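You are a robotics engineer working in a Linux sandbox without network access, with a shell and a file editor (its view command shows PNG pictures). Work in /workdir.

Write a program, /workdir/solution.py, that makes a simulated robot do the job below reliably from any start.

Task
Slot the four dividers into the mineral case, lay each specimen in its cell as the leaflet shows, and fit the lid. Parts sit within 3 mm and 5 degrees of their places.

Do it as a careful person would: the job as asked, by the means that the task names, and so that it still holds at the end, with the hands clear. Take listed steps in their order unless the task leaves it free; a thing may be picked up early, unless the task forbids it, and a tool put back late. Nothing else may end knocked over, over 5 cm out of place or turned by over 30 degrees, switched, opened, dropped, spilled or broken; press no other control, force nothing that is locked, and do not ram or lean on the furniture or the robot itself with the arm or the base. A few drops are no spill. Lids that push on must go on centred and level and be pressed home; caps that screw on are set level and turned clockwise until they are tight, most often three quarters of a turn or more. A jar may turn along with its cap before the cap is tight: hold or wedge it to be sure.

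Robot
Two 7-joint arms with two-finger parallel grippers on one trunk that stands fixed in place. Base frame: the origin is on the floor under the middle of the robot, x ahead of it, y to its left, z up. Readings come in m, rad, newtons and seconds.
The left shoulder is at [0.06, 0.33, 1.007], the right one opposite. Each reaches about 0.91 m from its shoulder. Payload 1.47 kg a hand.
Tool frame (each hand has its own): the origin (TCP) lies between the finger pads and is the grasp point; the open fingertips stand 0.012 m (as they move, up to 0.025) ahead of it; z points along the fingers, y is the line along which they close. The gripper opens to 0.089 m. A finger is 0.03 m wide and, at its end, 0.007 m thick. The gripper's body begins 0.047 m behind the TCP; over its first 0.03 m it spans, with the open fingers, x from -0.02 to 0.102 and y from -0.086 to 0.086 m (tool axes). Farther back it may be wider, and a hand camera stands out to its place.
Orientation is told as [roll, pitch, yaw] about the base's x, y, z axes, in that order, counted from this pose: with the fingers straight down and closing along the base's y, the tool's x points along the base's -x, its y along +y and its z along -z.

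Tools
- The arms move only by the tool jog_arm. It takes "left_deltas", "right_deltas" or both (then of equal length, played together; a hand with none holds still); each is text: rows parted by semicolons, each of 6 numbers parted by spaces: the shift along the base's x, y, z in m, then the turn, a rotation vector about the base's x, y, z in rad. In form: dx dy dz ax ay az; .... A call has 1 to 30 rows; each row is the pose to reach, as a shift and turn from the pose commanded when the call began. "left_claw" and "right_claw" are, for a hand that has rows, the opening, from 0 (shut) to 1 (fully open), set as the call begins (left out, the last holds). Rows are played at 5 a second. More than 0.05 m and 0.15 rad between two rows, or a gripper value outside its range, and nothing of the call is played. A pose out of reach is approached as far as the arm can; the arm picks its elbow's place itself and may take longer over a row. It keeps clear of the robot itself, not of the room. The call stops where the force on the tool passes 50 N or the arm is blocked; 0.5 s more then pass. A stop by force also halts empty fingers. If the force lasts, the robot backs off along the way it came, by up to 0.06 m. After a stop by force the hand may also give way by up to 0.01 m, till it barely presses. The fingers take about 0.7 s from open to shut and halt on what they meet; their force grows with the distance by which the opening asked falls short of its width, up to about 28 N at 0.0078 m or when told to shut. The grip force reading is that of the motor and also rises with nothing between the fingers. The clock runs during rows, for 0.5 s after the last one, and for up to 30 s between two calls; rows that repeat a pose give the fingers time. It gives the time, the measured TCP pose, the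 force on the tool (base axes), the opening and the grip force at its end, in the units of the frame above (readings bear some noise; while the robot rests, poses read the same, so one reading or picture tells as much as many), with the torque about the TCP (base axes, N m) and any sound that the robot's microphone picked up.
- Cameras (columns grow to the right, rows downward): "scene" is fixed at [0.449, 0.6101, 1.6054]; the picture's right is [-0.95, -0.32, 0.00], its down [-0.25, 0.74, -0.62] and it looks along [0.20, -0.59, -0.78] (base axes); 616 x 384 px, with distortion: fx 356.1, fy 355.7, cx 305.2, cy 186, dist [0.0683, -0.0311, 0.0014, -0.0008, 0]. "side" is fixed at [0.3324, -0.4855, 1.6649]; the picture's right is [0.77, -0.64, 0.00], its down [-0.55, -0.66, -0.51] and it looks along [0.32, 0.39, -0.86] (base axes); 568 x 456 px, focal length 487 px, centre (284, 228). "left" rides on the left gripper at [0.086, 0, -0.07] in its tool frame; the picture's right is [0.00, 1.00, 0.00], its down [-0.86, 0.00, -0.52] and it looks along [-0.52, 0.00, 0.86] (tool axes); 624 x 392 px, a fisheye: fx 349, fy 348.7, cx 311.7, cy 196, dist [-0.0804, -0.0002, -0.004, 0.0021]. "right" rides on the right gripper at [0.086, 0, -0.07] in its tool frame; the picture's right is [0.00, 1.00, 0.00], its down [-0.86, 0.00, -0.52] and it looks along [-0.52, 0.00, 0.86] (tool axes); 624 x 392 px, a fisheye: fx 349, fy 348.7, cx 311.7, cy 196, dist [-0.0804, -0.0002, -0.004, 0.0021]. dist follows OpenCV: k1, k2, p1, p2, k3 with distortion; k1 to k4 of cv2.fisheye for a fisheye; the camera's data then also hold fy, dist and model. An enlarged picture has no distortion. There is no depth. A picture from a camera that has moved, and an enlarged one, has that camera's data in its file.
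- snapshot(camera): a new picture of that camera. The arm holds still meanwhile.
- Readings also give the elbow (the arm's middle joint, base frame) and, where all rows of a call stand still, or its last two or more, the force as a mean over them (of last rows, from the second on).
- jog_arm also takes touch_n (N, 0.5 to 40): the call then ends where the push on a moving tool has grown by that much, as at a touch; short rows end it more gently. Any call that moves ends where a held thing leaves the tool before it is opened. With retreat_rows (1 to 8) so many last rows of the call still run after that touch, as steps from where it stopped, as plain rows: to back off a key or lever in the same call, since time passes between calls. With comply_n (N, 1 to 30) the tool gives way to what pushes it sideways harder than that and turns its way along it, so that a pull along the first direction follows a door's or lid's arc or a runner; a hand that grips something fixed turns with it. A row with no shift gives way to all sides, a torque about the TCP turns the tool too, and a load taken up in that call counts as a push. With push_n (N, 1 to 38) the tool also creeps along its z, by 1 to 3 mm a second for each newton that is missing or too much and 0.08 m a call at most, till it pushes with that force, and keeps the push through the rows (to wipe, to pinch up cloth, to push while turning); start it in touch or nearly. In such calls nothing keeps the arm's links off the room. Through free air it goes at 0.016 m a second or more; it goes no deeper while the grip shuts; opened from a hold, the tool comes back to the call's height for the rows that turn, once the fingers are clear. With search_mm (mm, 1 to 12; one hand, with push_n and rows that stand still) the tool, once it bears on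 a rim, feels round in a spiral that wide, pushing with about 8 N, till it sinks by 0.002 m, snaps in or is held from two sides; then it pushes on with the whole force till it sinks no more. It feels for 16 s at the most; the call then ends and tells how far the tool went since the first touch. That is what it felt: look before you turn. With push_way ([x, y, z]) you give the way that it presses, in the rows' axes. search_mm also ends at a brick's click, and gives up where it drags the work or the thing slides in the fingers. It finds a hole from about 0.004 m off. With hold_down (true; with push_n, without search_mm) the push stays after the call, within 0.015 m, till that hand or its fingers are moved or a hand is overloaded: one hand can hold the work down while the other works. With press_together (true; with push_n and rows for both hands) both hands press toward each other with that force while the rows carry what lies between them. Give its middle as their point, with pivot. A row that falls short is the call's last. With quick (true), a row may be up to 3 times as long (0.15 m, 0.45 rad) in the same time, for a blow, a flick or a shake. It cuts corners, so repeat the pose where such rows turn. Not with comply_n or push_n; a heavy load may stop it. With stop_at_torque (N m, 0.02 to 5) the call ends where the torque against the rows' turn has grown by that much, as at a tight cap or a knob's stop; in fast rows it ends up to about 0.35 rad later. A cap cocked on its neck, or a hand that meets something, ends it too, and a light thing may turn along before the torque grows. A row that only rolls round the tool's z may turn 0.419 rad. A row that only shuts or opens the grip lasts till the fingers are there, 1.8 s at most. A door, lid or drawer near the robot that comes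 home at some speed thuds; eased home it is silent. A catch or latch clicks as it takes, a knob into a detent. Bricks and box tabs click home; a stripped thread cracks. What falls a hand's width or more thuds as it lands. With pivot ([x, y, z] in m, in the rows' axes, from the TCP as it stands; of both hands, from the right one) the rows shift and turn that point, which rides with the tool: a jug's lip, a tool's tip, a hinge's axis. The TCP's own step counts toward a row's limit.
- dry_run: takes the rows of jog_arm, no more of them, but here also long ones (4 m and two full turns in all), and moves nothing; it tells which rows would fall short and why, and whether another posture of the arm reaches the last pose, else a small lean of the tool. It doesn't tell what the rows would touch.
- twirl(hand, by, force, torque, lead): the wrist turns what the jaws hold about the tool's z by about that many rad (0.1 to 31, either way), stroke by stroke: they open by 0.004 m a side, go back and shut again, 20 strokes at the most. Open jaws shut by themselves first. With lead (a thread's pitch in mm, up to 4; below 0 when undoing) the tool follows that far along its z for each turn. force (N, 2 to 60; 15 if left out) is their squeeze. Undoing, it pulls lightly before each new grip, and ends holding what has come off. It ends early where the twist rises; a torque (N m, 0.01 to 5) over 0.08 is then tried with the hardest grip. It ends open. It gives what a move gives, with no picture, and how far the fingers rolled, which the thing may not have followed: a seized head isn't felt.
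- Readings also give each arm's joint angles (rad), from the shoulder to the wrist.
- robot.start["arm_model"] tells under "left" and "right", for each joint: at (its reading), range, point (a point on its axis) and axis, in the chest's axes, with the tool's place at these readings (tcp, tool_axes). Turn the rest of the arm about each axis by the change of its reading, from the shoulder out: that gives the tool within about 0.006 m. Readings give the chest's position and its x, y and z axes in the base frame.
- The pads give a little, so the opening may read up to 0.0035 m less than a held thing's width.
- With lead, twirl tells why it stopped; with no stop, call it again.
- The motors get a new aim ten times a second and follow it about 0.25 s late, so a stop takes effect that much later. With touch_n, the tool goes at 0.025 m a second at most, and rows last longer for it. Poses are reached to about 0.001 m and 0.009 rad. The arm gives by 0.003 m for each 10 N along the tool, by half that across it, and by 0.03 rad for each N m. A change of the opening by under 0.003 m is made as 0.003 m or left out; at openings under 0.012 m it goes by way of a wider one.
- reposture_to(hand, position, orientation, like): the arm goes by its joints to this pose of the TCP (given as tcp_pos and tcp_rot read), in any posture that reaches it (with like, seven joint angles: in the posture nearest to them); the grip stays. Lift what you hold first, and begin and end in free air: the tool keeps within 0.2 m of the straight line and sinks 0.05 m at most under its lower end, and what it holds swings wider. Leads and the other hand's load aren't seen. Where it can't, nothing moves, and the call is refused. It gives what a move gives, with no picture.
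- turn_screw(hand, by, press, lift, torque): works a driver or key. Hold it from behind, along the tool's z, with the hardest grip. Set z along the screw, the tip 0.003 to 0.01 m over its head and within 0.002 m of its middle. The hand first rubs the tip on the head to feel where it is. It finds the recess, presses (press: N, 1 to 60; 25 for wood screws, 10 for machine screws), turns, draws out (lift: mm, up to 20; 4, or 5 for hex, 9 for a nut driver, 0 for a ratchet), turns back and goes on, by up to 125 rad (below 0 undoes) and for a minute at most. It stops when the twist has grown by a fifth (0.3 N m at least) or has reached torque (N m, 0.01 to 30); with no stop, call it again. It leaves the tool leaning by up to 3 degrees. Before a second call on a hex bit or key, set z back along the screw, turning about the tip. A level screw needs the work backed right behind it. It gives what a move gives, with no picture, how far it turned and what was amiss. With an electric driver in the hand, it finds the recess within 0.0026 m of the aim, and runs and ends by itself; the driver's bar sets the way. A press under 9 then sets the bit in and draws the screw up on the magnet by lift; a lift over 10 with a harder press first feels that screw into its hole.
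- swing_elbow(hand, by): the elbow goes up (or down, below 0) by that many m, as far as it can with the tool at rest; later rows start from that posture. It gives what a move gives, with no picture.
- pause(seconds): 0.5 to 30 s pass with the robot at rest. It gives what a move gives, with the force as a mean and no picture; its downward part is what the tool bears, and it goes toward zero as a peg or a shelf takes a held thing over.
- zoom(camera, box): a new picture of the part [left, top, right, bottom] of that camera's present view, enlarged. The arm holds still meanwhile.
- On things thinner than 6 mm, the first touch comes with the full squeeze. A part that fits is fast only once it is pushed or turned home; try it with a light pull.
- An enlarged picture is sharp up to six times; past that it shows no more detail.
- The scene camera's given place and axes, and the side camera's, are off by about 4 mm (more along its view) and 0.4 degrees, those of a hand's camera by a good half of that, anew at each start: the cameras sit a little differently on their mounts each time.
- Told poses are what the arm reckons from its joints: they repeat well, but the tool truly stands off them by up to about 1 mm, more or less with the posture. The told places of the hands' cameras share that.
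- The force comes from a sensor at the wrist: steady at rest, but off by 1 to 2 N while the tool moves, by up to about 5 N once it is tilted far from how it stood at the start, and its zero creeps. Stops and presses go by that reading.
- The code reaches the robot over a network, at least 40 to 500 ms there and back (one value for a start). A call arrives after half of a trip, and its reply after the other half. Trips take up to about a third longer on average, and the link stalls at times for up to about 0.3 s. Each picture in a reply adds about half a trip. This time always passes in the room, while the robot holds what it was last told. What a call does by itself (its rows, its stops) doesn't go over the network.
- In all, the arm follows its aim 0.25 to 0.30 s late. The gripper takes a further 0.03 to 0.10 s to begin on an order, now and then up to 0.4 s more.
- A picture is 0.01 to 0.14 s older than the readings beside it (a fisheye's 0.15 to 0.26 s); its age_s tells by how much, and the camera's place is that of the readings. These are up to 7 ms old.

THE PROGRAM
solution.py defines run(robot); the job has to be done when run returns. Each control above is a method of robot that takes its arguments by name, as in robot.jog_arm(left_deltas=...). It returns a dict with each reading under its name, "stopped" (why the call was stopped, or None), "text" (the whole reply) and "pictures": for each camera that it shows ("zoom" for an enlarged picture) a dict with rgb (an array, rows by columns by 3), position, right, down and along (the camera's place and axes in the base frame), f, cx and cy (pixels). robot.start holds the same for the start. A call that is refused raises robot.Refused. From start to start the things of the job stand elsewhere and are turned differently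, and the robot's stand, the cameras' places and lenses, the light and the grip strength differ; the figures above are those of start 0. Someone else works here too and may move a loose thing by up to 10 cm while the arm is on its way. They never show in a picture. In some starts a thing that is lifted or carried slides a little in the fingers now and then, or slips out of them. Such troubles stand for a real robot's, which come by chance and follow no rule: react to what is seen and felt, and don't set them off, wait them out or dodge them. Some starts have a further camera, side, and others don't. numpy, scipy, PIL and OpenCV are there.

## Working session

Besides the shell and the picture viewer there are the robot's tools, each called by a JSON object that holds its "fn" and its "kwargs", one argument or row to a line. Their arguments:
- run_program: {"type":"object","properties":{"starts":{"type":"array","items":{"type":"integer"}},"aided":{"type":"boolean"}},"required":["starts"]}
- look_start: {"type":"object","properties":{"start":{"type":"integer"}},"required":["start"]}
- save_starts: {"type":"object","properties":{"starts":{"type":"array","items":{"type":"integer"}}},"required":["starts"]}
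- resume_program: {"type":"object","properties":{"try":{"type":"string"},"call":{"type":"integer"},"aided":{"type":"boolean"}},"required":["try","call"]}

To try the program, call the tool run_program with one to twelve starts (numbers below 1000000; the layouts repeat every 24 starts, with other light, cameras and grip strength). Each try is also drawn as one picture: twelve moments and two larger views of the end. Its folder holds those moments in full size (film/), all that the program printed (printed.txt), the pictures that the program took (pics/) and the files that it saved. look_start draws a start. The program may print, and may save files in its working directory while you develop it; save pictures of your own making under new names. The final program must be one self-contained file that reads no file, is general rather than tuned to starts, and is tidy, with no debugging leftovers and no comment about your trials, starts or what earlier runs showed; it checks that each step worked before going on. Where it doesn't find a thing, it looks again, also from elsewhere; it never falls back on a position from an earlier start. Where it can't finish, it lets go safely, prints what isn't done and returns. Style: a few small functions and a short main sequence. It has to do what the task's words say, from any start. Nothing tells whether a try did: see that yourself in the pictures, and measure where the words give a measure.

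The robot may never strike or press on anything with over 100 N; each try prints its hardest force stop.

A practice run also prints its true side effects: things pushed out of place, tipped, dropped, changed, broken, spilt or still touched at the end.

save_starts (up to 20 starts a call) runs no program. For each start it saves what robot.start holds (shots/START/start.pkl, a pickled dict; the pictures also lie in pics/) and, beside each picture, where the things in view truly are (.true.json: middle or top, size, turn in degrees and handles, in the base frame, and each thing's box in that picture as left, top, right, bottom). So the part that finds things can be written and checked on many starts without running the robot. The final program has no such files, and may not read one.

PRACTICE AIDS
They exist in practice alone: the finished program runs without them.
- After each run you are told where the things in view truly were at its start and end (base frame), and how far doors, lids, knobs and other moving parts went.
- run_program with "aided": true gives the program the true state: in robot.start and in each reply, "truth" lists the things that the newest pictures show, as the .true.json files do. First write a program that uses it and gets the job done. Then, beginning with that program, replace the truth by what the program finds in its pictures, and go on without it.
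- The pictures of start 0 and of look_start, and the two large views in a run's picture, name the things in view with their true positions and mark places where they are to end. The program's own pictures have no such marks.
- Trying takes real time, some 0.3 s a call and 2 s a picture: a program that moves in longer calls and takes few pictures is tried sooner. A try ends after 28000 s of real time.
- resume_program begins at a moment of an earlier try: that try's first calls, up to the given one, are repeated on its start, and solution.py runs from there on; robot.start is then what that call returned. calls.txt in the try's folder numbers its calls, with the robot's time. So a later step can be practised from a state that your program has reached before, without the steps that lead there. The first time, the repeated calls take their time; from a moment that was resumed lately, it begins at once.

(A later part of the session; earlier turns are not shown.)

```bash
cd /workdir && cat dev.sh build.sh && cat tmp/dev.py && cat tmp/dev2.py && cat tmp/ins.sh && cat tmp/show.py && cat tmp/lib.py && cat tmp/bench.py
```

```text
#!/bin/bash
cd /workdir; ./build.sh src/{head,consts,stones,geom,view,kit,arm}.py tmp/dev.py src/job.py tmp/dev2.py "$@"
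#!/bin/bash
cd /workdir; cat "$@" > solution.py; python3 -c "import ast;ast.parse(open('solution.py').read())"
# ---- development scaffolding
import pickle, time as _time
np.set_printoptions(suppress=True, linewidth=200)
_logf = open('log.txt', 'w'); _print = print
def log(*a): _print(*a, file=_logf, flush=True)
def print(*a): _print(*a); log('>>', *a)
TAG = ['v']; _count = [0]; LAST = {'calls': 0, 'truth': {}}
def _truth(reply):
    LAST['calls'] += 1
    if 'truth' in reply: LAST['truth'] = reply['truth']
_read = Arm.read
def _r(self, reply):
    LAST['reply'] = reply; self.reply = reply
    if reply is not self.robot.start: _truth(reply)
    return _read(self, reply)
Arm.read = _r
def _z(self, frame):
    self.zreply = self.robot.zoom(camera=self.side, box=frame)
    _truth(self.zreply)
    return self.zreply['pictures']['zoom']
Arm.zoom = _z
_look = Arm.look
def _l(self, point=None, span=None):
    v = _look(self, point, span); log('   c%d look' % LAST['calls'], _count[0] + 1, TAG[0])
    p = dict(self.zreply['pictures']['zoom']); rgb = p.pop('rgb')
    p.update(png=cv2.imencode('.png', rgb[:, :, ::-1])[1], tool=self.pose, width=self.width, mount=self.mount, side=self.side, tag=TAG[0], point=np.array(point), truth=self.zreply.get('truth'))
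    _count[0] += 1; v.name = '%03d_%s' % (_count[0], TAG[0])
    pickle.dump(p, open(v.name + '.pkl', 'wb'))
    return v
Arm.look = _l
_jog = Arm.jog
def _j(self, poses, width=None, **how):
    out = _jog(self, poses, width, **how); r = self.reply; T = poses[-1]
    extra = [l[:160] for l in r["text"].split("\n") if not l.startswith(("left_", "right_", "chest", "time_s", "truth")) and "allow a turn" not in l]
    log('   c%d t%.0f' % (LAST['calls'], r['time_s']), self.side[0], len(poses), T[:3, 3].round(4), attitude(T).round(2), 'err', ((self.pose - T)[:3, 3] * 1e3).round(1), (turn_of(self.pose @ inv(T)) * 1e3).round(0), 'F', r[self.side + '_ft_force'], 'w', self.width, r[self.side + '_grasp_force'], 'q', np.round(r[self.side + '_joint angles'], 1), {k: v for k, v in how.items()} or '', '' if out else 'SHORT', extra or '')
    return out
Arm.jog = _j

# ---- development scaffolding 2
def _fmt(T): return '%s yaw %.1f tilt %.1f' % ((T[:3, 3] * 1e3).round(1), np.degrees(yaw_of(T)), np.degrees(np.arccos(min(1, T[2, 2]))))
def _true(part):
    t = LAST['truth']; t = t.get('things', []) if isinstance(t, dict) else t
    key = 'mineral' if part.name == 'case' else part.name.split(' ', 1)[-1]
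    c = [x for x in t if key in x['name']]
    if not c or part.pose is None: return ''
    x = min(c, key=lambda x: norm(np.array(x['centre']) - part.pose[:3, 3]))
    return 'TRUE %s yaw %s tilt %s' % (x['centre'], x['yaw'] + 90, x.get('tilt'))
def _wrap(cls, name, after, tag=None):
    f = getattr(cls, name)
    def g(self, *a, **k):
        old = TAG[0]
        if tag: TAG[0] = tag + ('_' + a[0].name.replace(' ', '')[:8] if a and hasattr(a[0], 'name') else '')
        t0 = _time.process_time(); out = f(self, *a, **k); TAG[0] = old
        s = after(self, out, *a, **k)
        if s: log(s, '(%.0fs)' % (_time.process_time() - t0))
        return out
    setattr(cls, name, g)
def _off(job, part):
    D = min((inv(job.case.pose @ p) @ part.pose for p in part.places), key=lambda D: norm(turn_of(D)))
    return 'off %s mm %s deg' % ((D[:3, 3] * 1e3).round(1), np.degrees(turn_of(D)).round(1))
def _dump(job):
    state = {t.name: t.pose for t in job.things + [job.board]}
    state.update(mounts=[a.mount for a in job.arms], holders=job.holders, seated=[t.name for t in job.seated], looks=_count[0], truth=LAST['truth'])
    pickle.dump(state, open('state_%04d.pk' % _count[0], 'wb'))
_wrap(Part, 'best', lambda s, o, v, g, *k: '  best %s %s support %.2f d %s %s' % (s.name, _fmt(o[0]), o[1], ((o[0] - s.pose)[:3, 3] * 1e3).round(1), np.degrees(turn_of(o[0] @ inv(s.pose))).round(1)))
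_wrap(Part, 'refine', lambda s, o, v, k: '  refine %s %s support %.2f d %s %s' % (s.name, _fmt(o[0]), o[1], ((o[0] - s.pose)[:3, 3] * 1e3).round(1), np.degrees(turn_of(o[0] @ inv(s.pose))).round(1)))
_wrap(Job, 'survey', lambda s, o: 'SURVEY ' + '; '.join('%s %s' % (t.name, None if t.pose is None else t.pose[:2, 3].round(3)) for t in s.things), 'survey')
_wrap(Job, 'sweep', lambda s, o: 'SWEEP', 'sweep')
_wrap(Job, 'calibrate', lambda s, o, a: 'CALIB %s %s %s %s case %s' % (a.side, o, (a.mount[:3, 3] * 1e3).round(1), (turn_of(a.mount) * 1e3).round(1), _fmt(s.case.pose)), 'calib')
_wrap(Job, 'measure', lambda s, o, p: (_dump(s), 'MEASURE %s %s %s %s %s' % (p.name, o, _fmt(p.pose), _true(p), _off(s, p) if hasattr(p, 'places') and s.inside(p.pose) else ''))[1], 'meas')
_wrap(Job, 'route', lambda s, o, p: 'ROUTE %s %s %s cost %.1f w %.1f+%.1f take %s hold %s' % (p.name, o.arm.side, 'seat' if s.inside(o.goal) else 'REST %s' % o.goal[:3, 3].round(3), o.cost, o.width * 1e3, (o.opening - o.width) * 1e3, attitude(p.pose @ o.take).round(2), attitude(o.goal @ o.hold).round(2)))
_wrap(Job, 'take', lambda s, o, p, m: 'TAKE %s %s width %.1f (%.1f)' % (p.name, o, m.arm.width * 1e3, m.width * 1e3), 'take')
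_wrap(Job, 'sight', lambda s, o, a: (_dump(s), 'SIGHT %s %s %s %s' % (a.load.name, o, _fmt(a.load.pose), _true(a.load)) if a.load else 'SIGHT lost')[1], 'sight')
_wrap(Job, 'aim', lambda s, o, a, g: '  aim None' if o is None else '  aim off %s gap %.1f' % (((inv(g) @ o @ a.grip)[:3, 3] * 1e3).round(1), clearance(hand(o[None], a.width + a.load.release), s.solids(a.load))[0] * 1e3))
_wrap(Arm, 'feel', lambda s, o, g, f, *k: '  feel %.0fN left %.1f' % (f, o * 1e3))
_wrap(Job, 'put_down', lambda s, o, *a: 'PUTDOWN')
_wrap(Job, 'carry', lambda s, o, p, m: 'CARRY %s %s' % (p.name, _off(s, p)))
_wrap(Job, 'install', lambda s, o, p: (_dump(s), 'INSTALL %s %s call %d t %.0f' % (p.name, o, LAST['calls'], LAST['reply']['time_s']))[1])

_install = Job.install
_BUDGET = [260]
def _limited(self, part):
    self.limit = LAST['calls'] + _BUDGET[0]
    return _install(self, part)
Job.install = _limited
_locate = Job.locate
Job.locate = lambda self, part: LAST['calls'] < getattr(self, 'limit', 1e9) and _locate(self, part)
#!/bin/bash
# summary of installs in runs
for r in "$@"; do echo "== $r"; grep -h '^INSTALL\|left the tool' runs/$r/log.txt | sed 's/.*left the tool.*/SLIP/; s/INSTALL //; s/ divider//; s/ t [0-9]* (.*//; s/ call//; s/ True//' | tr '\n' ';'; echo; done
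import sys
exec(open('/workdir/tmp/lib.py').read())
run=sys.argv[1]; cols=int(sys.argv[2]); sc=float(sys.argv[3]); ims=[]
for a in sys.argv[4:]:
    r=run
    if ':' in a: r,a=a.split(':')
    lo,hi=(a.split('-')*2)[:2]
    for k in range(int(lo),int(hi)+1):
        for f in glob.glob(f'/workdir/runs/{r}/{k:03d}_*.pkl'): ims.append(label(bgr(load(f)),os.path.basename(f)[:-4]))
grid(ims,cols,'/workdir/tmp/v1.png',sc)
import pickle,os,time,glob,sys
for f in ('head','consts','stones','geom','view','kit','arm'): exec(open(f'/workdir/src/{f}.py').read())
np.set_printoptions(suppress=True, linewidth=200, legacy='1.25')
def load(f,mount=None):
    p=pickle.load(open(f,'rb')); p['rgb']=cv2.imdecode(p['png'],1)[:,:,::-1]
    v=View(p,p['mount'] if mount is None else mount,[put(p['tool'],piece) for piece in fingers(p['width'])]); v.raw=p; v.name=f
    return v
def bgr(v): return np.ascontiguousarray(v.raw['rgb'][:,:,::-1])
def grid(ims,cols,out,scale=1):
    h=max(i.shape[0] for i in ims); w=max(i.shape[1] for i in ims); o=[]
    for i in ims:
        c=np.zeros((h,w,3),np.uint8); c[:i.shape[0],:i.shape[1]]=i; o.append(c)
    while len(o)%cols: o.append(np.zeros_like(o[0]))
    g=np.vstack([np.hstack(o[i:i+cols]) for i in range(0,len(o),cols)])
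    cv2.imwrite(out,cv2.resize(g,None,fx=scale,fy=scale,interpolation=cv2.INTER_AREA if scale<=1 else cv2.INTER_CUBIC))
def label(im,t,s=0.8): cv2.putText(im,t,(4,int(28*s)),0,s,(0,255,255),2 if s>.7 else 1,cv2.LINE_AA); return im
def overlay(v,T,bodies,reach=0.001,im=None,pts=True):
    if im is None:
        im=bgr(v); im[v.free==0]//=2
    for c,t in bodies:
        h=cv2.convexHull((v.pixels(put(T,c))*16).clip(-1e6,1e6).astype(np.int32))
        cv2.polylines(im,[h],True,(0,255,0),1,cv2.LINE_AA,4)
        if pts:
            _,f,n,cl=edges(v,T,c,t,reach)
            for q,k in zip(f,cl): cv2.circle(im,tuple((q*16).astype(int)),24,(0,0,255) if k>.3 else (255,0,255),-1,cv2.LINE_AA,4)
    return im
def kit():
    return [Board(),Case(),Lid(),Divider('long divider 1',.207,(.03,0),np.pi/2),Divider('long divider 2',.207,(-.03,0),np.pi/2),Divider('short divider 1',.183,(0,.034),0),Divider('short divider 2',.183,(0,-.034),0)]+[Specimen(n,c) for n,c in zip(SPECIMENS,Case.cells)]
exec(open('/workdir/tmp/lib.py').read()); exec(open('/workdir/src/job.py').read())
import re
class FakeJob(Job):
    def __init__(self):
        self.board, self.case, self.lid = Board(), Case(), Lid()
        self.dividers = [Divider("far long divider", 0.207, (0.03, 0), np.pi / 2), Divider("near long divider", 0.207, (-0.03, 0), np.pi / 2),
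                         Divider("left short divider", 0.183, (0, 0.034), 0), Divider("right short divider", 0.183, (0, -0.034), 0)]
        self.specimens = [Specimen(name, cell) for name, cell in zip(SPECIMENS, Case.cells)]
        self.things = [self.case, self.lid, *self.dividers, *self.specimens]
def restore(f):
    st=pickle.load(open(f,'rb')); j=FakeJob()
    for t in j.things+[j.board]: t.pose=st[t.name]
    j.holders=st['holders']; j.seated=[t for t in j.things if t.name in st['seated']]; j.st=st
    return j
def truths(t,part):
    t=t.get('things',[]) if isinstance(t,dict) else (t or [])
    key='mineral' if part.name=='case' else part.name.split(' ',1)[-1]
    return [x for x in t if key in x['name']]
def cases(run,kind):
    """(job, part, views, truth) for every measure of that kind in a run"""
    files=sorted(glob.glob(f'/workdir/runs/{run}/*.pkl'),key=lambda f:int(os.path.basename(f).split('_')[0]))
    states=sorted(glob.glob(f'/workdir/runs/{run}/state_*.pk')); i=0
    while i<len(files):
        n,_,tag=os.path.basename(files[i])[:-4].partition('_')
        if not tag.startswith('meas_'): i+=1; continue
        group=files[i:i+3]; i+=3
        st=[s for s in states if int(s[-7:-3])>=int(n)+2]
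        if not st: break
        end=int(st[0][-7:-3])
        if run>='015': i+=end-int(n)-2
        elif i<len(files) and files[i].split('/')[-1][4:]==files[i-1].split('/')[-1][4:] and int(n) not in (153,165): i+=1
        j=restore(st[0]); part=[t for t in j.things if t.name.replace(' ','')[:8]==tag[5:]][0]
        if not isinstance(part,kind): continue
        views=[load(f) for f in group]
        c=truths(views[-1].raw['truth'],part)
        tr=min(c,key=lambda x:norm(np.array(x['centre'])-part.pose[:3,3])) if c else None
        yield j,part,views,tr,int(n)
def fmt(T): return '%s yaw %.1f tilt %.1f' % ((T[:3, 3] * 1e3).round(1), np.degrees(yaw_of(T)), np.degrees(np.arccos(min(1, T[2, 2]))))
```

```bash
cd /workdir && ls runs | tail -20 && tmp/ins.sh runs/017_start2 runs/017_start6 runs/017_start4 runs/017_start5 2>&1 | cut -c1-200
```

```text
011_start2
011_start3
011_start4
011_start5
011_start6
011_start7
011_start8
011_start9
012_start0
012_start1
013_start0
014_start0
014_start3
015_start0
015_start2
016_start2
017_start2
017_start4
017_start5
017_start6
== runs/017_start2
grep: runs/runs/017_start2/log.txt: No such file or directory

== runs/017_start6
grep: runs/runs/017_start6/log.txt: No such file or directory

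== runs/017_start4
grep: runs/runs/017_start4/log.txt: No such file or directory

== runs/017_start5
grep: runs/runs/017_start5/log.txt: No such file or directory
```

```bash
cd /workdir && tmp/ins.sh 017_start2 017_start6 017_start4 017_start5 2>&1 | cut -c1-600; grep -v '^   c' runs/017_start2/log.txt | cut -c1-190 | awk '/INSTALL left short/{p=1} p' | head -150
```

```text
== 017_start2
far long 90;near long 125;left short 160;right short 278;quartz 310;malachite 440;jasper 495;amethyst 527;sulphur 614;sodalite 763;calcite 797;obsidian 827;rhodonite 910;lid False 1190;
== 017_start6
far long 74;near long 113;left short 151;right short 190;quartz 240;malachite 374;jasper 425;amethyst 456;sulphur 485;sodalite 537;calcite 570;obsidian 599;rhodonite 628;SLIP;SLIP;lid False 891;
== 017_start4
far long 74;SLIP;near long False 236;
== 017_start5
far long 75;near long 114;left short 206;right short 261;quartz 295;SLIP;malachite False 471;
INSTALL left short divider True call 160 t 522 (8s)
  best right short divider [ 767.4 -209.9  760.1] yaw -90.0 tilt 0.2 support 0.91 d [-2.6  0.1  0.1] [-0.1  0.2  0. ] (0s)
  best right short divider [ 767.4 -209.9  760.1] yaw -90.0 tilt 0.3 support 0.92 d [-0.  0. -0.] [-0.  0. -0.] (0s)
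MEASURE right short divider True [ 767.4 -209.9  760.1] yaw -90.0 tilt 0.3 TRUE [0.768, -0.21, 0.76] yaw 0.0 tilt 0  (2s)
ROUTE right short divider right seat cost 0.8 w 4.0+24.0 take [1.57 0.03 0.25] hold [0.   0.26 0.  ] (3s)
  refine right short divider [ 767.7 -209.4  760.2] yaw -90.0 tilt 0.1 support 1.00 d [0.3 0.5 0.1] [-0.  -0.2 -0. ] (0s)
  feel 3N left 0.3 (0s)
TAKE right short divider True width 4.0 (4.0) (0s)
  aim off [ 0.  0. -0.] gap 3.2 (1s)
  refine case [673.7  55.2 748.2] yaw 0.0 tilt 0.0 support 0.87 d [0.7 0.3 0.2] [ 0. -0.  0.] (0s)
  refine case [673.7  55.6 747.4] yaw 0.0 tilt 0.0 support 0.88 d [-0.   0.4 -0.6] [-0.  0. -0.] (0s)
  best right short divider [672.   20.7 815.5] yaw -179.9 tilt 0.5 support 0.86 d [-0.8  0.1  0.9] [-0.   0.3  0. ] (0s)
SIGHT right short divider True [672.   20.7 815.5] yaw -179.9 tilt 0.5 TRUE [0.673, 0.02, 0.815] yaw 270.0 tilt 0 (1s)
  aim off [ 0. -0. -0.] gap 2.4 (0s)
  feel 2N left 3.4 (0s)
  feel 6N left 8.3 (0s)
CARRY right short divider off [-0.1 -0.5  0.3] mm [-0.2  0.1  0.1] deg (2s)
  best right short divider [673.8  21.  766. ] yaw 179.9 tilt 0.5 support 0.88 d [-0.1 -0.6 -2.8] [ 0.2  0.4 -0.2] (0s)
  best right short divider [673.8  21.  766. ] yaw 179.9 tilt 0.5 support 0.88 d [-0.1  0.  -0. ] [ 0.  0. -0.] (0s)
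  refine case [672.2  54.3 747.8] yaw -0.1 tilt 0.0 support 0.36 d [-1.5 -0.9 -0.2] [-0.  -0.  -0.2] (0s)
MEASURE right short divider True [673.8  21.  766. ] yaw 179.9 tilt 0.5 TRUE [0.674, 0.021, 0.768] yaw 270.0 tilt 0 off [-0.   0.1 -2.5] mm [-0.4 -0.3 -0.1] deg (2s)
  best case [673.3  55.  747. ] yaw 0.0 tilt 0.2 support 0.87 d [-0.4 -0.1 -1. ] [ 0.   0.2 -0. ] (0s)
  best case [673.3  55.  747. ] yaw 0.0 tilt 0.2 support 0.87 d [ 0.  0. -0.] [-0.  0. -0.] (0s)
MEASURE case True [673.3  55.  748. ] yaw 0.0 tilt 0.0 TRUE [0.674, 0.055, 0.767] yaw 0.0 tilt 0  (1s)
ROUTE right short divider left seat cost 0.5 w 4.0+21.9 take [-0.    0.    0.01] hold [0.   0.01 0.  ] (5s)
  refine right short divider [673.8  21.7 766. ] yaw 180.0 tilt 0.6 support 1.00 d [0.  0.7 0. ] [ 0.1 -0.   0.1] (0s)
  feel 3N left 0.4 (0s)
TAKE right short divider True width 4.0 (4.0) (0s)
  aim off [0. 0. 0.] gap 5.5 (0s)
  refine case [674.   56.1 747.4] yaw 0.0 tilt 0.0 support 0.86 d [ 0.7  1.  -0.6] [0. 0. 0.] (0s)
  refine case [673.   57.2 747.1] yaw 0.1 tilt 0.0 support 0.83 d [-1.   1.1 -0.9] [-0. -0.  0.] (0s)
  best right short divider [673.8  21.2 817. ] yaw 179.9 tilt 0.5 support 0.82 d [-0.   0.2  2. ] [ 0.1 -0.5 -0. ] (0s)
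SIGHT right short divider True [673.8  21.2 817. ] yaw 179.9 tilt 0.5 TRUE [0.674, 0.021, 0.817] yaw -90.0 tilt 0 (1s)
  aim off [ 0.  0. -0.] gap 3.9 (0s)
  feel 2N left 32.9 (0s)
  aim off [-0.  0. -0.] gap 3.9 (0s)
  refine case [674.   55.8 747.4] yaw 0.1 tilt 0.0 support 0.87 d [ 0.  -0.3 -0.6] [0. 0. 0.] (0s)
  refine case [673.2  56.9 746.8] yaw 0.1 tilt 0.1 support 0.83 d [-0.8  1.1 -1.2] [-0.1 -0.   0. ] (0s)
  best right short divider [673.9  21.4 815.5] yaw 179.9 tilt 0.1 support 0.89 d [0.4 0.1 0.5] [ 0.  0. -0.] (0s)
SIGHT right short divider True [673.9  21.4 815.5] yaw 179.9 tilt 0.1 TRUE [0.674, 0.022, 0.815] yaw -90.0 tilt 0 (1s)
  aim off [-0.  0. -0.] gap 3.7 (1s)
  feel 2N left 32.8 (0s)
  aim off [ 0.  0. -0.] gap 3.7 (0s)
  refine case [674.1  55.7 747.2] yaw 0.1 tilt 0.0 support 0.83 d [ 0.  -0.1 -0.8] [ 0. -0.  0.] (0s)
  refine case [673.3  57.1 746.7] yaw 0.1 tilt 0.1 support 0.85 d [-0.7  1.4 -1.3] [-0.1 -0.   0. ] (0s)
  best right short divider [674.5  22.5 815.5] yaw 179.9 tilt 0.1 support 0.87 d [0.3 0.3 0. ] [ 0. -0. -0.] (0s)
SIGHT right short divider True [674.5  22.5 815.5] yaw 179.9 tilt 0.1 TRUE [0.675, 0.023, 0.815] yaw -90.0 tilt 0 (1s)
  aim off [-0.  0. -0.] gap 3.6 (0s)
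  feel 2N left 24.1 (0s)
  feel 6N left 7.7 (0s)
CARRY right short divider off [-0.4  0.3 -0.3] mm [-0.2  0.1  0.2] deg (5s)
  best right short divider [674.5  21.8 765.2] yaw -179.6 tilt 0.4 support 0.87 d [ 0.   0.4 -3. ] [0.1 0.4 0.1] (0s)
  best right short divider [674.6  21.8 765.2] yaw -179.6 tilt 0.4 support 0.87 d [ 0.  0. -0.] [ 0.  0. -0.] (0s)
  refine case [673.2  54.9 747.3] yaw 0.1 tilt 0.0 support 0.69 d [-0.8 -0.8 -0.7] [-0.  0.  0.] (0s)
MEASURE right short divider True [674.6  21.8 765.2] yaw -179.6 tilt 0.4 TRUE [0.675, 0.022, 0.768] yaw -90.0 tilt 0 off [-1.3 -0.9 -3.3] mm [-0.3 -0.4  0.3] deg (2s)
ROUTE right short divider left seat cost 0.5 w 4.0+24.0 take [0.01 0.02 0.  ] hold [0.   0.03 0.  ] (4s)
  refine right short divider [674.6  22.2 765.2] yaw -179.5 tilt 0.5 support 0.97 d [-0.   0.4  0. ] [ 0.  -0.   0.1] (0s)
  feel 3N left 0.4 (0s)
TAKE right short divider True width 4.0 (4.0) (0s)
  aim off [ 0.  0. -0.] gap 6.2 (0s)
  refine case [674.2  56.8 747.2] yaw 0.6 tilt 0.0 support 0.85 d [ 1.   1.9 -0.8] [0.  0.  0.5] (0s)
  refine case [673.7  58.  746.8] yaw 0.6 tilt 0.1 support 0.86 d [-0.5  1.2 -1.2] [-0.1 -0.   0. ] (0s)
  best right short divider [673.8  21.4 818.1] yaw -179.9 tilt 0.3 support 0.90 d [0.3 0.2 2.8] [ 0.1 -0.4 -0. ] (0s)
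SIGHT right short divider True [673.8  21.4 818.1] yaw -179.9 tilt 0.3 TRUE [0.674, 0.021, 0.818] yaw -90.0 tilt 0 (1s)
  aim off [ 0.  0. -0.] gap 3.3 (0s)
  feel 2N left 13.1 (0s)
  feel 6N left 7.8 (0s)
CARRY right short divider off [-0.2  0.3 -0.2] mm [ 0.1 -0.  -0. ] deg (1s)
  best right short divider [674.9  23.  766.5] yaw -179.3 tilt 0.5 support 0.90 d [ 0.   0.5 -1.8] [0.5 0.2 0.1] (0s)
  best right short divider [674.9  23.  766.5] yaw -179.3 tilt 0.5 support 0.90 d [ 0.  0. -0.] [-0.  0.  0.] (0s)
  refine case [673.   56.8 747.7] yaw 0.7 tilt 0.0 support 0.48 d [-1.2  0.  -0.3] [-0.  -0.   0.1] (0s)
MEASURE right short divider True [674.9  23.  766.5] yaw -179.3 tilt 0.5 TRUE [0.676, 0.023, 0.768] yaw -89.0 tilt 0 off [-0.3 -0.2 -2. ] mm [-0.4 -0.2  0.1] deg (2s)
  best case [674.1  57.1 747. ] yaw 0.6 tilt 0.2 support 0.92 d [-0.2  0.3 -1. ] [0.  0.2 0. ] (0s)
  best case [674.1  57.1 747. ] yaw 0.6 tilt 0.2 support 0.92 d [ 0. -0. -0.] [-0.  0. -0.] (0s)
MEASURE case True [674.1  57.1 748. ] yaw 0.6 tilt 0.0 TRUE [0.674, 0.057, 0.767] yaw 1.0 tilt 0  (1s)
INSTALL right short divider True call 278 t 868 (29s)
  best quartz [ 666.8 -203.6  759.2] yaw -169.9 tilt 0.3 support 0.60 d [-3.2  0.4  0.7] [  -0.2    0.5 -169.9] (0s)
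  best quartz [ 666.8 -203.6  759.2] yaw -169.9 tilt 0.3 support 0.60 d [-0.  0. -0.] [-0.  0.  0.] (0s)
MEASURE quartz True [ 666.8 -203.6  759.2] yaw -169.9 tilt 0.3 TRUE [0.668, -0.204, 0.759] yaw 190.0 tilt 0  (2s)
ROUTE quartz right seat cost 4.3 w 33.2+24.0 take [-0.39 -0.13 -0.12] hold [2.59 0.14 0.1 ] (8s)
  refine quartz [ 667.2 -203.5  759.2] yaw -170.3 tilt 0.3 support 0.67 d [0.4 0.1 0. ] [-0.  -0.  -0.3] (0s)
  feel 3N left 0.3 (0s)
TAKE quartz True width 32.8 (33.2) (0s)
  aim off [0.2 0.1 0. ] gap 0.5 (1s)
  refine case [674.3  57.  748.1] yaw 0.7 tilt 0.0 support 1.00 d [ 0.2 -0.1  0.1] [0.  0.  0.1] (0s)
  best quartz [738.2 -10.  813.4] yaw 1.1 tilt 0.6 support 0.78 d [ 0.   0.1 -0.1] [0.2 0.1 0.6] (0s)
SIGHT quartz True [738.2 -10.  813.4] yaw 1.1 tilt 0.6 TRUE [0.739, -0.011, 0.813] yaw 1.0 tilt 1 (0s)
  aim off [ 0.2  0.2 -0. ] gap 0.5 (1s)
  feel 2N left 3.1 (0s)
CARRY quartz off [0.2 0.4 0.1] mm [-0.1  0.1  0.4] deg (1s)
  best quartz [737.8 -10.5 767.2] yaw 0.9 tilt 0.3 support 0.63 d [-0.5 -0.7  0.1] [-0.1  0.1 -0.1] (0s)
  best quartz [737.8 -10.5 767.2] yaw 0.9 tilt 0.3 support 0.63 d [ 0. -0.  0.] [-0.  0. -0.] (0s)
  refine case [673.9  56.7 747.6] yaw 0.5 tilt 0.0 support 0.97 d [-0.4 -0.3 -0.4] [-0.  -0.  -0.2] (0s)
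MEASURE quartz True [737.8 -10.5 767.2] yaw 0.9 tilt 0.3 TRUE [0.738, -0.011, 0.767] yaw 1.0 tilt 0 off [0.4 0.3 0.2] mm [-0.1  0.2  0.5] deg (2s)
INSTALL quartz True call 310 t 969 (13s)
  best malachite [ 561.  -134.3  759.5] yaw 27.0 tilt 0.2 support 0.78 d [-5.  -0.3  1. ] [ 0.1 -0.2 27. ] (0s)
  best malachite [ 561.  -134.3  759.5] yaw 27.0 tilt 0.2 support 0.78 d [ 0.  0. -0.] [-0.  0.  0.] (0s)
MEASURE malachite True [ 561.  -134.3  759.5] yaw 27.0 tilt 0.2 TRUE [0.562, -0.135, 0.759] yaw 27.0 tilt 0  (2s)
ROUTE malachite left seat cost 4.0 w 34.8+17.6 take [ 1.02  0.12 -0.14] hold [ 0.56  0.04 -0.18] (10s)
  refine malachite [ 561.1 -133.4  759. ] yaw 27.1 tilt 0.3 support 0.84 d [ 0.1  0.9 -0.6] [0.1 0.  0.1] (0s)
  feel 3N left 0.4 (0s)
TAKE malachite False width 51.9 (34.8) (0s)
CARRY malachite off [-177.3 -189.2   -8. ] mm [ 0.2 -0.2 26.7] deg (0s)
  best malachite [ 586.5 -152.5  759.3] yaw 64.3 tilt 0.1 support 0.78 d [ 25.5 -19.1   0.3] [-0.4 -0.1 37.1] (0s)
  best malachite [ 586.5 -152.5  759.2] yaw 64.3 tilt 0.1 support 0.78 d [-0.  0. -0.] [-0.  0.  0.] (0s)
MEASURE malachite True [ 586.5 -152.5  759.2] yaw 64.3 tilt 0.1 TRUE [0.587, -0.153, 0.759] yaw 64.0 tilt 0  (2s)
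ROUTE malachite left seat cost 3.9 w 34.8+21.1 take [ 1.68  0.19 -0.02] hold [ 0.57  0.07 -0.18] (2s)
  refine malachite [ 586.1 -152.3  759.3] yaw 64.6 tilt 0.2 support 0.73 d [-0.4  0.2  0. ] [ 0.1 -0.1  0.3] (0s)
  feel 3N left 0.6 (0s)
TAKE malachite False width 55.7 (34.8) (0s)
CARRY malachite off [-152.4 -208.3   -7.7] mm [-0.  -0.2 64.1] deg (0s)
  best malachite [ 611.8 -152.7  759.2] yaw 70.7 tilt 0.0 support 0.81 d [25.7 -0.4 -0.1] [-0.1  0.1  6.2] (0s)
  best malachite [ 611.8 -152.7  759.2] yaw 70.7 tilt 0.1 support 0.81 d [-0. -0.  0.] [ 0. -0. -0.] (0s)
MEASURE malachite True [ 611.8 -152.7  759.2] yaw 70.7 tilt 0.1 TRUE [0.612, -0.153, 0.759] yaw 71.0 tilt 0  (2s)
ROUTE malachite left seat cost 3.9 w 34.8+17.3 take [-1.37  0.17 -0.01] hold [-2.6   0.05 -0.16] (2s)
  refine malachite [ 612.  -153.6  758.8] yaw 70.8 tilt 0.1 support 0.81 d [ 0.1 -0.9 -0.3] [-0.   0.   0.1] (0s)
  feel 3N left 0.6 (0s)
TAKE malachite False width 51.7 (34.8) (0s)
CARRY malachite off [-126.6 -209.9   -8.2] mm [-0.1  0.  70.4] deg (0s)
  best malachite [ 646.7 -159.9  759.3] yaw 109.8 tilt 0.5 support 0.76 d [34.7 -6.2  0.4] [ 0.4  0.4 38.9] (0s)
  best malachite [ 646.7 -159.9  759.3] yaw 109.7 tilt 0.5 support 0.76 d [-0.  0. -0.] [-0.  0. -0.] (0s)
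MEASURE malachite True [ 646.7 -159.9  759.3] yaw 109.7 tilt 0.5 TRUE [0.647, -0.16, 0.759] yaw 110.0 tilt 0  (2s)
ROUTE malachite right REST [ 0.554 -0.114  0.758] cost 0.5 w 27.8+15.0 take [ 0.62 -0.01 -0.08] hold [-1.29 -0.08  0.03] (8s)
  refine malachite [ 646.9 -159.8  759.6] yaw 109.6 tilt 0.5 support 0.77 d [0.3 0.  0.3] [ 0.1 -0.1 -0.1] (0s)
  feel 3N left 0.3 (0s)
TAKE malachite True width 27.5 (27.8) (0s)
  aim off [0. 0. 0.] gap 2.8 (1s)
  feel 2N left 4.5 (0s)
CARRY malachite off [-184.  -169.5   -7.1] mm [-0.3 -0.2 -0. ] deg (1s)
  best malachite [ 554.3 -113.3  759.5] yaw 0.4 tilt 0.4 support 0.78 d [ 0.   0.4 -0.3] [ 0.2 -0.2 -0.1] (0s)
  best malachite [ 554.3 -113.3  759.5] yaw 0.4 tilt 0.4 support 0.78 d [ 0.  0. -0.] [ 0. -0. -0.] (0s)
MEASURE malachite True [ 554.3 -113.3  759.5] yaw 0.4 tilt 0.4 TRUE [0.555, -0.114, 0.759] yaw 1.0 tilt 0  (2s)
ROUTE malachite left seat cost 4.3 w 34.7+9.1 take [ 0.54  0.13 -0.16] hold [ 0.54  0.12 -0.16] (11s)
  refine malachite [ 554.9 -111.8  758.8] yaw 0.9 tilt 0.5 support 0.79 d [ 0.6  1.5 -0.7] [-0.  -0.1  0.5] (0s)
  feel 3N left 0.3 (0s)
TAKE malachite False width 43.6 (34.7) (0s)
CARRY malachite off [-183.3 -167.6   -8.2] mm [-0.  -0.5  0.4] deg (0s)
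  best malachite [ 569.6 -134.7  759.4] yaw 3.7 tilt 0.4 support 0.78 d [ 14.7 -22.8   0.6] [-0.3  0.2  2.8] (0s)
  best malachite [ 569.6 -134.7  759.4] yaw 3.7 tilt 0.4 support 0.78 d [ 0.  0. -0.] [ 0. -0.  0.] (0s)
MEASURE malachite True [ 569.6 -134.7  759.4] yaw 3.7 tilt 0.4 TRUE [0.57, -0.135, 0.759] yaw 4.0 tilt 0  (2s)
ROUTE malachite left seat cost 4.3 w 34.8+18.2 take [ 0.69  0.07 -0.15] hold [ 0.63  0.06 -0.15] (12s)
  refine malachite [ 570.1 -134.1  759. ] yaw 4.2 tilt 0.4 support 0.77 d [ 0.5  0.5 -0.4] [-0.  -0.   0.5] (0s)
  feel 3N left 0.3 (0s)
TAKE malachite True width 34.3 (34.8) (0s)
  aim off [-0.4  0.  -0. ] gap 0.3 (1s)
  refine case [674.5  56.5 747.6] yaw 0.4 tilt 0.0 support 0.79 d [ 0.7 -0.2 -0.4] [ 0.  -0.  -0.1] (0s)
  best malachite [735.9  57.6 812.3] yaw 0.2 tilt 0.9 support 0.80 d [-0.5  0.3 -0.7] [ 0.5  0.6 -0.4] (0s)
SIGHT malachite True [735.9  57.6 812.3] yaw 0.2 tilt 0.9 TRUE [0.737, 0.058, 0.813] yaw 0.0 tilt 1 (0s)
  aim off [-0.5  0.   0. ] gap -0.3 (1s)
  feel 2N left 2.2 (0s)
```

```bash
cd /workdir && grep -n -B7 'TAKE malachite False' runs/017_start2/log.txt | cut -c1-330 | head -40; grep -c 'TAKE.*False' runs/01[5-7]*/log.txt; grep -h 'TAKE.*False' runs/01[5-7]*/log.txt
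```

```text
462-  refine malachite [ 561.1 -133.4  759. ] yaw 27.1 tilt 0.3 support 0.84 d [ 0.1  0.9 -0.6] [0.1 0.  0.1] (0s)
463-   c323 t1025 l 2 [ 0.5531 -0.1274  0.8215] [ 1.02  0.12 -0.14] err [-0.1 -0.4 -0.3] [-1.  0. -1.] F [-0.9, 0.3, 0.0] w 0.0519 0.1 q [ 0.5  0.7  0.3  1.5 -0.2  0.8  1.9]   
464-   c324 t1029 l 15 [ 0.5579 -0.1331  0.7821] [ 1.02  0.12 -0.14] err [ 0.   0.4 -0. ] [-1.  0. -1.] F [-0.8, -0.2, -0.1] w 0.0519 0.0 q [ 0.5  0.8  0.3  1.5 -0.3  0.7  1.9] {'touch_n': 3.0}  
465-  feel 3N left 0.4 (0s)
466-   c325 t1030 l 2 [ 0.5579 -0.133   0.7821] [ 1.02  0.12 -0.14] err [ 1.6 -0.9  6.4] [-7. -9. -0.] F [-1.0, 0.8, 6.4] w 0.0279 28.0 q [ 0.5  0.8  0.3  1.5 -0.3  0.7  1.9]  SHORT 
467-   c326 t1033 l 2 [ 0.5595 -0.1339  0.7885] [ 1.02  0.13 -0.15] err [0.2 0.  0. ] [-1. -2.  0.] F [-0.7, 0.5, -0.1] w 0.0519 0.1 q [ 0.5  0.8  0.3  1.5 -0.3  0.7  1.9]   
468-   c327 t1036 l 10 [ 0.5531 -0.1265  0.8375] [ 1.02  0.13 -0.15] err [-1.3  1.  -5.8] [10.  5.  0.] F [-0.2, 0.2, 0.1] w 0.0519 0.1 q [ 0.5  0.7  0.3  1.5 -0.2  0.8  1.9]  SHORT 
469:TAKE malachite False width 51.9 (34.8) (0s)
--
485-  refine malachite [ 586.1 -152.3  759.3] yaw 64.6 tilt 0.2 support 0.73 d [-0.4  0.2  0. ] [ 0.1 -0.1  0.3] (0s)
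486-   c342 t1093 l 2 [ 0.5751 -0.1538  0.8228] [ 1.69  0.19 -0.02] err [0.1 0.1 0.1] [-6.  1.  2.] F [-0.7, 0.4, 0.2] w 0.0561 0.0 q [ 0.7  0.9  0.2  1.2 -0.3  0.9  2.6]   
487-   c343 t1096 l 15 [ 0.5829 -0.1544  0.7835] [ 1.69  0.19 -0.02] err [-0.1 -0.6  0.2] [-6.  1.  1.] F [-0.9, 0.1, -0.1] w 0.0561 0.0 q [ 0.7  1.   0.2  1.2 -0.3  0.9  2.6] {'touch_n': 3.0}  
488-  feel 3N left 0.6 (0s)
489-   c344 t1099 l 2 [ 0.5828 -0.1546  0.7836] [ 1.69  0.19 -0.02] err [ 1.7 -1.   6.5] [-1. -6.  3.] F [-0.4, 0.5, 6.6] w 0.0268 28.3 q [ 0.7  1.   0.2  1.2 -0.3  0.9  2.6]  SHORT 
490-   c345 t1101 l 2 [ 0.5845 -0.1556  0.7901] [ 1.69  0.2  -0.02] err [-0.1  0.3  0. ] [1. 0. 2.] F [-0.3, -0.2, -0.1] w 0.0557 0.0 q [ 0.7  1.   0.1  1.2 -0.3  0.9  2.6]   
491-   c346 t1104 l 10 [ 0.5745 -0.1547  0.8391] [ 1.69  0.2  -0.02] err [-1.8  0.8 -6.3] [1. 0. 1.] F [-0.7, 0.2, 0.1] w 0.0557 0.1 q [ 0.7  0.9  0.2  1.2 -0.3  0.9  2.6]   
492:TAKE malachite False width 55.7 (34.8) (0s)
--
508-  refine malachite [ 612.  -153.6  758.8] yaw 70.8 tilt 0.1 support 0.81 d [ 0.1 -0.9 -0.3] [-0.   0.   0.1] (0s)
509-   c361 t1159 l 2 [ 0.6029 -0.1556  0.8222] [-1.37  0.17 -0.01] err [ 0.1  0.3 -0.1] [-3. -0. -3.] F [-0.6, 0.5, 0.0] w 0.0517 0.1 q [ 0.6  1.   0.2  1.  -0.4  1.1 -0.5]   
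510-   c362 t1163 l 15 [ 0.6096 -0.1558  0.7828] [-1.37  0.17 -0.01] err [ 0.1 -0.6 -0.2] [-1.  0. -3.] F [-1.1, 0.2, 0.4] w 0.0517 0.0 q [ 0.6  1.1  0.2  0.9 -0.4  1.  -0.5] {'touch_n': 3.0}  
511-  feel 3N left 0.6 (0s)
512-   c363 t1164 l 2 [ 0.6097 -0.156   0.7827] [-1.37  0.17 -0.01] err [ 1.9 -1.3  6.8] [ -7. -10.  -2.] F [-0.8, 0.7, 6.8] w 0.0275 27.8 q [ 0.6  1.1  0.2  0.9 -0.4  1.  -0.5]  SHORT 
513-   c364 t1167 l 2 [ 0.6116 -0.1573  0.7895] [-1.37  0.18 -0.01] err [-0.1  0.4 -0.4] [ 0.  0. -0.] F [-0.7, -0.1, 0.2] w 0.0517 0.2 q [ 0.6  1.1  0.2  0.9 -0.4  1.  -0.5]   
514-   c365 t1169 l 10 [ 0.6027 -0.1566  0.8386] [-1.37  0.18 -0.01] err [-2.   1.  -6.8] [ 9.  4. -0.] F [-0.6, 0.2, 0.1] w 0.0517 0.1 q [ 0.6  1.   0.2  1.  -0.4  1.1 -0.5]  SHORT 
515:TAKE malachite False width 51.7 (34.8) (0s)
--
557-  refine malachite [ 554.9 -111.8  758.8] yaw 0.9 tilt 0.5 support 0.79 d [ 0.6  1.5 -0.7] [-0.  -0.1  0.5] (0s)
558-   c401 t1309 l 2 [ 0.5455 -0.104   0.8216] [ 0.55  0.13 -0.16] err [-0.4 -0.2  0.1] [-2. -3.  0.] F [-0.8, -0.1, 0.3] w 0.0436 0.1 q [ 0.6  0.6  0.2  1.6 -0.1  0.7  1.3]   
559-   c402 t1312 l 15 [ 0.5506 -0.1104  0.7824] [ 0.55  0.13 -0.16] err [-0.   0.3  0.1] [-2. -3.  0.] F [-0.4, 0.3, 0.2] w 0.0436 0.0 q [ 0.6  0.7  0.2  1.6 -0.1  0.6  1.3] {'touch_n': 3.0}  
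560-  feel 3N left 0.3 (0s)
561-   c403 t1314 l 2 [ 0.5506 -0.1103  0.7824] [ 0.55  0.13 -0.16] err [ 1.6 -1.2  6.4] [ -9. -10.  -0.] F [-1.1, 0.6, 6.9] w 0.0273 28.1 q [ 0.6  0.7  0.2  1.6 -0.1  0.6  1.3]  SHORT 
562-   c404 t1316 l 2 [ 0.5522 -0.1115  0.7888] [ 0.55  0.14 -0.17] err [ 0.3 -0.2 -0.1] [-2. -1. -0.] F [-0.7, 0.1, 0.5] w 0.0436 0.1 q [ 0.6  0.7  0.2  1.6 -0.1  0.6  1.3]   
563-   c405 t1319 l 10 [ 0.5453 -0.1031  0.8376] [ 0.55  0.14 -0.17] err [-1.2  1.4 -6.2] [ 5. 11.  0.] F [-0.5, 0.1, 0.2] w 0.0436 0.1 q [ 0.6  0.6  0.2  1.7 -0.1  0.7  1.3]  SHORT 
564:TAKE malachite False width 43.6 (34.7) (0s)
runs/015_start0/log.txt:0
runs/015_start2/log.txt:0
runs/016_start2/log.txt:0
runs/017_start2/log.txt:4
runs/017_start4/log.txt:2
runs/017_start5/log.txt:2
runs/017_start6/log.txt:5
TAKE malachite False width 51.9 (34.8) (0s)
TAKE malachite False width 55.7 (34.8) (0s)
TAKE malachite False width 51.7 (34.8) (0s)
TAKE malachite False width 43.6 (34.7) (0s)
TAKE near long divider False width 34.9 (24.0) (0s)
TAKE near long divider False width 48.1 (24.0) (0s)
TAKE malachite False width 44.7 (34.4) (0s)
TAKE malachite False width 48.7 (28.1) (0s)
TAKE malachite False width 47.3 (29.3) (0s)
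TAKE malachite False width 42.0 (39.0) (0s)
TAKE malachite False width 41.1 (38.0) (0s)
TAKE malachite False width 43.5 (34.9) (0s)
TAKE lid False width 43.5 (20.0) (0s)
```

```bash
cd /workdir && for s in 2 6; do echo == $s; grep -h '^ROUTE\|^TAKE\|^MEASURE\|^SIGHT.*False\|^PUTDOWN\|^INSTALL\|  feel [26]\|^SWEEP\|aim None' runs/017_start$s/log.txt | awk '/INSTALL malachite/{p=1} /INSTALL rhodonite/{p=0} p' | sed 's/ ([0-9]*s)//' | cut -c1-170 | awk -v s=$s 's==2'; done
```

```text
== 2
INSTALL malachite True call 440 t 1434
MEASURE jasper True [ 684.  -347.   754.3] yaw -83.2 tilt 25.8 TRUE [0.684, -0.348, 0.754] yaw -84.0 tilt 26 
ROUTE jasper right REST [ 0.554 -0.114  0.758] cost 0.7 w 33.8+22.6 take [ 0.9  -0.06  0.3 ] hold [ 2.34  0.14 -0.07]
TAKE jasper True width 33.7 (33.8)
  feel 2N left 3.9
MEASURE jasper True [ 553.8 -114.2  759.4] yaw 0.9 tilt 0.7 TRUE [0.555, -0.115, 0.759] yaw 1.0 tilt 0 
ROUTE jasper left seat cost 2.8 w 32.8+10.9 take [ 0.57  0.06 -0.03] hold [ 0.56  0.05 -0.02]
TAKE jasper True width 32.8 (32.8)
  feel 2N left 1.5
MEASURE jasper True [736.2 126.  766.1] yaw -0.4 tilt 0.2 TRUE [0.737, 0.126, 0.767] yaw 0.0 tilt 0 off [-0.6  0.1 -0.9] mm [-0.2 -0.2 -1. ] deg
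INSTALL jasper True call 495 t 1607
MEASURE amethyst True [ 616.6 -205.7  759.2] yaw 12.8 tilt 0.4 TRUE [0.617, -0.206, 0.759] yaw 13.0 tilt 0 
ROUTE amethyst right seat cost 4.0 w 35.6+18.8 take [ 2.69  0.01 -0.  ] hold [ 2.47 -0.   -0.  ]
TAKE amethyst True width 35.2 (35.6)
  feel 2N left 3.5
MEASURE amethyst True [678.2 -10.4 767.3] yaw 1.6 tilt 0.7 TRUE [0.679, -0.01, 0.767] yaw 2.0 tilt 0 off [-0.1 -0.2  0.3] mm [ 0.2 -0.7  0.9] deg
INSTALL amethyst True call 527 t 1713
MEASURE sulphur True [ 556.2 -343.   756.2] yaw 47.8 tilt 27.9 TRUE [0.557, -0.344, 0.755] yaw 51.0 tilt 28 
ROUTE sulphur right REST [ 0.554 -0.114  0.758] cost 0.8 w 32.5+20.6 take [1.85 0.03 0.4 ] hold [ 1.04 -0.04 -0.08]
TAKE sulphur True width 32.3 (32.5)
  feel 2N left 4.5
MEASURE sulphur True [ 553.3 -114.3  759.8] yaw -0.5 tilt 0.2 TRUE [0.554, -0.115, 0.759] yaw 0.0 tilt 0 
ROUTE sulphur left seat cost 3.9 w 34.6+18.7 take [-0.56 -0.    0.02] hold [-0.54 -0.    0.02]
TAKE sulphur True width 34.3 (34.6)
  feel 2N left 17.3
  feel 2N left 16.9
  feel 2N left 13.2
  feel 2N left 16.8
  feel 2N left 17.0
  feel 2N left 9.5
  feel 2N left 4.9
MEASURE sulphur True [676.9  56.8 766.1] yaw 3.2 tilt 0.2 TRUE [0.678, 0.057, 0.767] yaw 4.0 tilt 0 off [-2.  -0.4 -0.9] mm [0.2 0.1 2.6] deg
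INSTALL sulphur True call 614 t 1935
MEASURE sodalite True [ 776.1 -334.9  758.7] yaw -106.0 tilt 0.5 TRUE [0.777, -0.336, 0.759] yaw 254.0 tilt 0 
ROUTE sodalite right REST [ 0.554 -0.114  0.758] cost 0.4 w 32.3+23.1 take [ 0.33  0.08 -0.02] hold [ 2.19 -0.01  0.09]
TAKE sodalite True width 31.9 (32.3)
  feel 2N left 3.4
MEASURE sodalite True [ 554.6 -113.4  758.7] yaw 0.9 tilt 1.0 TRUE [0.555, -0.114, 0.759] yaw 1.0 tilt 0 
ROUTE sodalite left seat cost 2.8 w 33.6+24.0 take [-0.6   0.07  0.13] hold [-0.61  0.05  0.13]
TAKE sodalite True width 33.2 (33.6)
  feel 2N left 1.4
MEASURE sodalite True [675.2 125.  764.1] yaw -0.3 tilt 0.9 TRUE [0.677, 0.126, 0.767] yaw 0.0 tilt 0 off [-1.4  0.8 -2.9] mm [-0.3 -0.8 -0.8] deg
ROUTE sodalite left REST [ 0.554 -0.114  0.758] cost 4.9 w 33.8+3.5 take [-0.61  0.    0.04] hold [-0.6  -0.01  0.04]
TAKE sodalite True width 33.2 (33.8)
  feel 2N left 1.3
MEASURE sodalite True [ 554.2 -113.6  758.6] yaw 1.5 tilt 0.8 TRUE [0.555, -0.114, 0.759] yaw 2.0 tilt 0 
ROUTE sodalite left seat cost 2.8 w 33.6+17.6 take [-0.57  0.05  0.11] hold [-0.59  0.04  0.11]
TAKE sodalite True width 33.7 (33.6)
  feel 2N left 1.4
MEASURE sodalite True [676.6 125.5 764.8] yaw 0.1 tilt 0.7 TRUE [0.678, 0.126, 0.767] yaw 0.0 tilt 0 off [-1.3  0.6 -2.2] mm [-0.5 -0.5 -0.6] deg
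ROUTE sodalite left REST [ 0.554 -0.174  0.758] cost 5.3 w 33.4+3.1 take [-0.68  0.02 -0.02] hold [-0.67  0.01 -0.01]
TAKE sodalite True width 32.8 (33.4)
  feel 2N left 1.8
MEASURE sodalite True [ 554.5 -173.4  758.9] yaw 1.4 tilt 0.7 TRUE [0.555, -0.174, 0.759] yaw 2.0 tilt 0 
ROUTE sodalite left seat cost 3.2 w 33.8+16.0 take [-0.57  0.03  0.01] hold [-0.58  0.02  0.01]
TAKE sodalite True width 33.7 (33.8)
  feel 2N left 1.1
MEASURE sodalite True [676.7 125.1 765.1] yaw 0.3 tilt 0.7 TRUE [0.678, 0.125, 0.767] yaw 1.0 tilt 0 off [-0.9  0.1 -1.9] mm [-0.4 -0.6 -0.4] deg
INSTALL sodalite True call 763 t 2432
MEASURE calcite True [ 621.  -351.   751.1] yaw -150.3 tilt 0.3 TRUE [0.621, -0.351, 0.751] yaw 209.0 tilt 0 
ROUTE calcite right seat cost 3.2 w 31.7+23.8 take [-1.86 -0.04  0.07] hold [ 0.77 -0.   -0.09]
TAKE calcite True width 31.7 (31.7)
  feel 2N left 3.2
MEASURE calcite True [620.5 -11.  767.1] yaw 0.5 tilt 0.1 TRUE [0.621, -0.012, 0.767] yaw 0.0 tilt 0 off [ 1.3 -0.1  0.1] mm [ 0.1 -0.1 -0.3] deg
INSTALL calcite True call 797 t 2534
MEASURE obsidian True [ 699.  -135.8  759.1] yaw 23.1 tilt 0.3 TRUE [0.699, -0.136, 0.759] yaw 23.0 tilt 0 
ROUTE obsidian right seat cost 3.3 w 35.0+13.2 take [ 1.01  0.04 -0.09] hold [ 0.63  0.01 -0.1 ]
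TAKE obsidian True width 34.8 (35.0)
  feel 2N left 4.3
MEASURE obsidian True [618.7  56.7 767.3] yaw 0.8 tilt 0.7 TRUE [0.619, 0.056, 0.767] yaw 1.0 tilt 0 off [-0.1 -0.4  0.3] mm [ 0.6  0.4 -0. ] deg
INSTALL obsidian True call 827 t 2614
MEASURE rhodonite True [ 716.9 -285.4  759.1] yaw 130.3 tilt 0.1 TRUE [0.717, -0.286, 0.759] yaw 130.0 tilt 0 
ROUTE rhodonite right seat cost 4.5 w 34.3+16.5 take [ 1.65 -0.13 -0.04] hold [-0.61  0.05  0.12]
TAKE rhodonite True width 34.1 (34.3)
SIGHT rhodonite False [617.7 125.  813.3] yaw 0.7 tilt 0.3 TRUE [0.618, 0.125, 0.813] yaw 0.0 tilt 0
  feel 2N left 2.7
PUTDOWN
MEASURE rhodonite True [ 717.5 -285.9  759.2] yaw 130.2 tilt 0.2 TRUE [0.718, -0.286, 0.759] yaw 130.0 tilt 0 
MEASURE case True [675.7  57.7 748. ] yaw 0.8 tilt 0.0 TRUE [0.675, 0.057, 0.767] yaw 1.0 tilt 0 
ROUTE rhodonite right REST [ 0.554 -0.114  0.758] cost 0.5 w 30.2+17.6 take [-2.27  0.03 -0.02] hold [ 1.75 -0.03 -0.01]
TAKE rhodonite True width 29.9 (30.2)
  feel 2N left 3.9
MEASURE rhodonite True [ 554.2 -113.4  759. ] yaw 1.2 tilt 0.4 TRUE [0.555, -0.114, 0.759] yaw 1.0 tilt 0 
ROUTE rhodonite right seat cost 4.2 w 34.2+16.8 take [2.55 0.06 0.13] hold [2.55 0.07 0.13]
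TAKE rhodonite True width 34.1 (34.2)
  feel 2N left 3.2
MEASURE rhodonite True [618.4 125.4 767.1] yaw 0.5 tilt 0.1 TRUE [0.619, 0.125, 0.767] yaw 0.0 tilt 0 off [0.6 0.  0.1] mm [-0.   0.1 -0.3] deg
== 6
```

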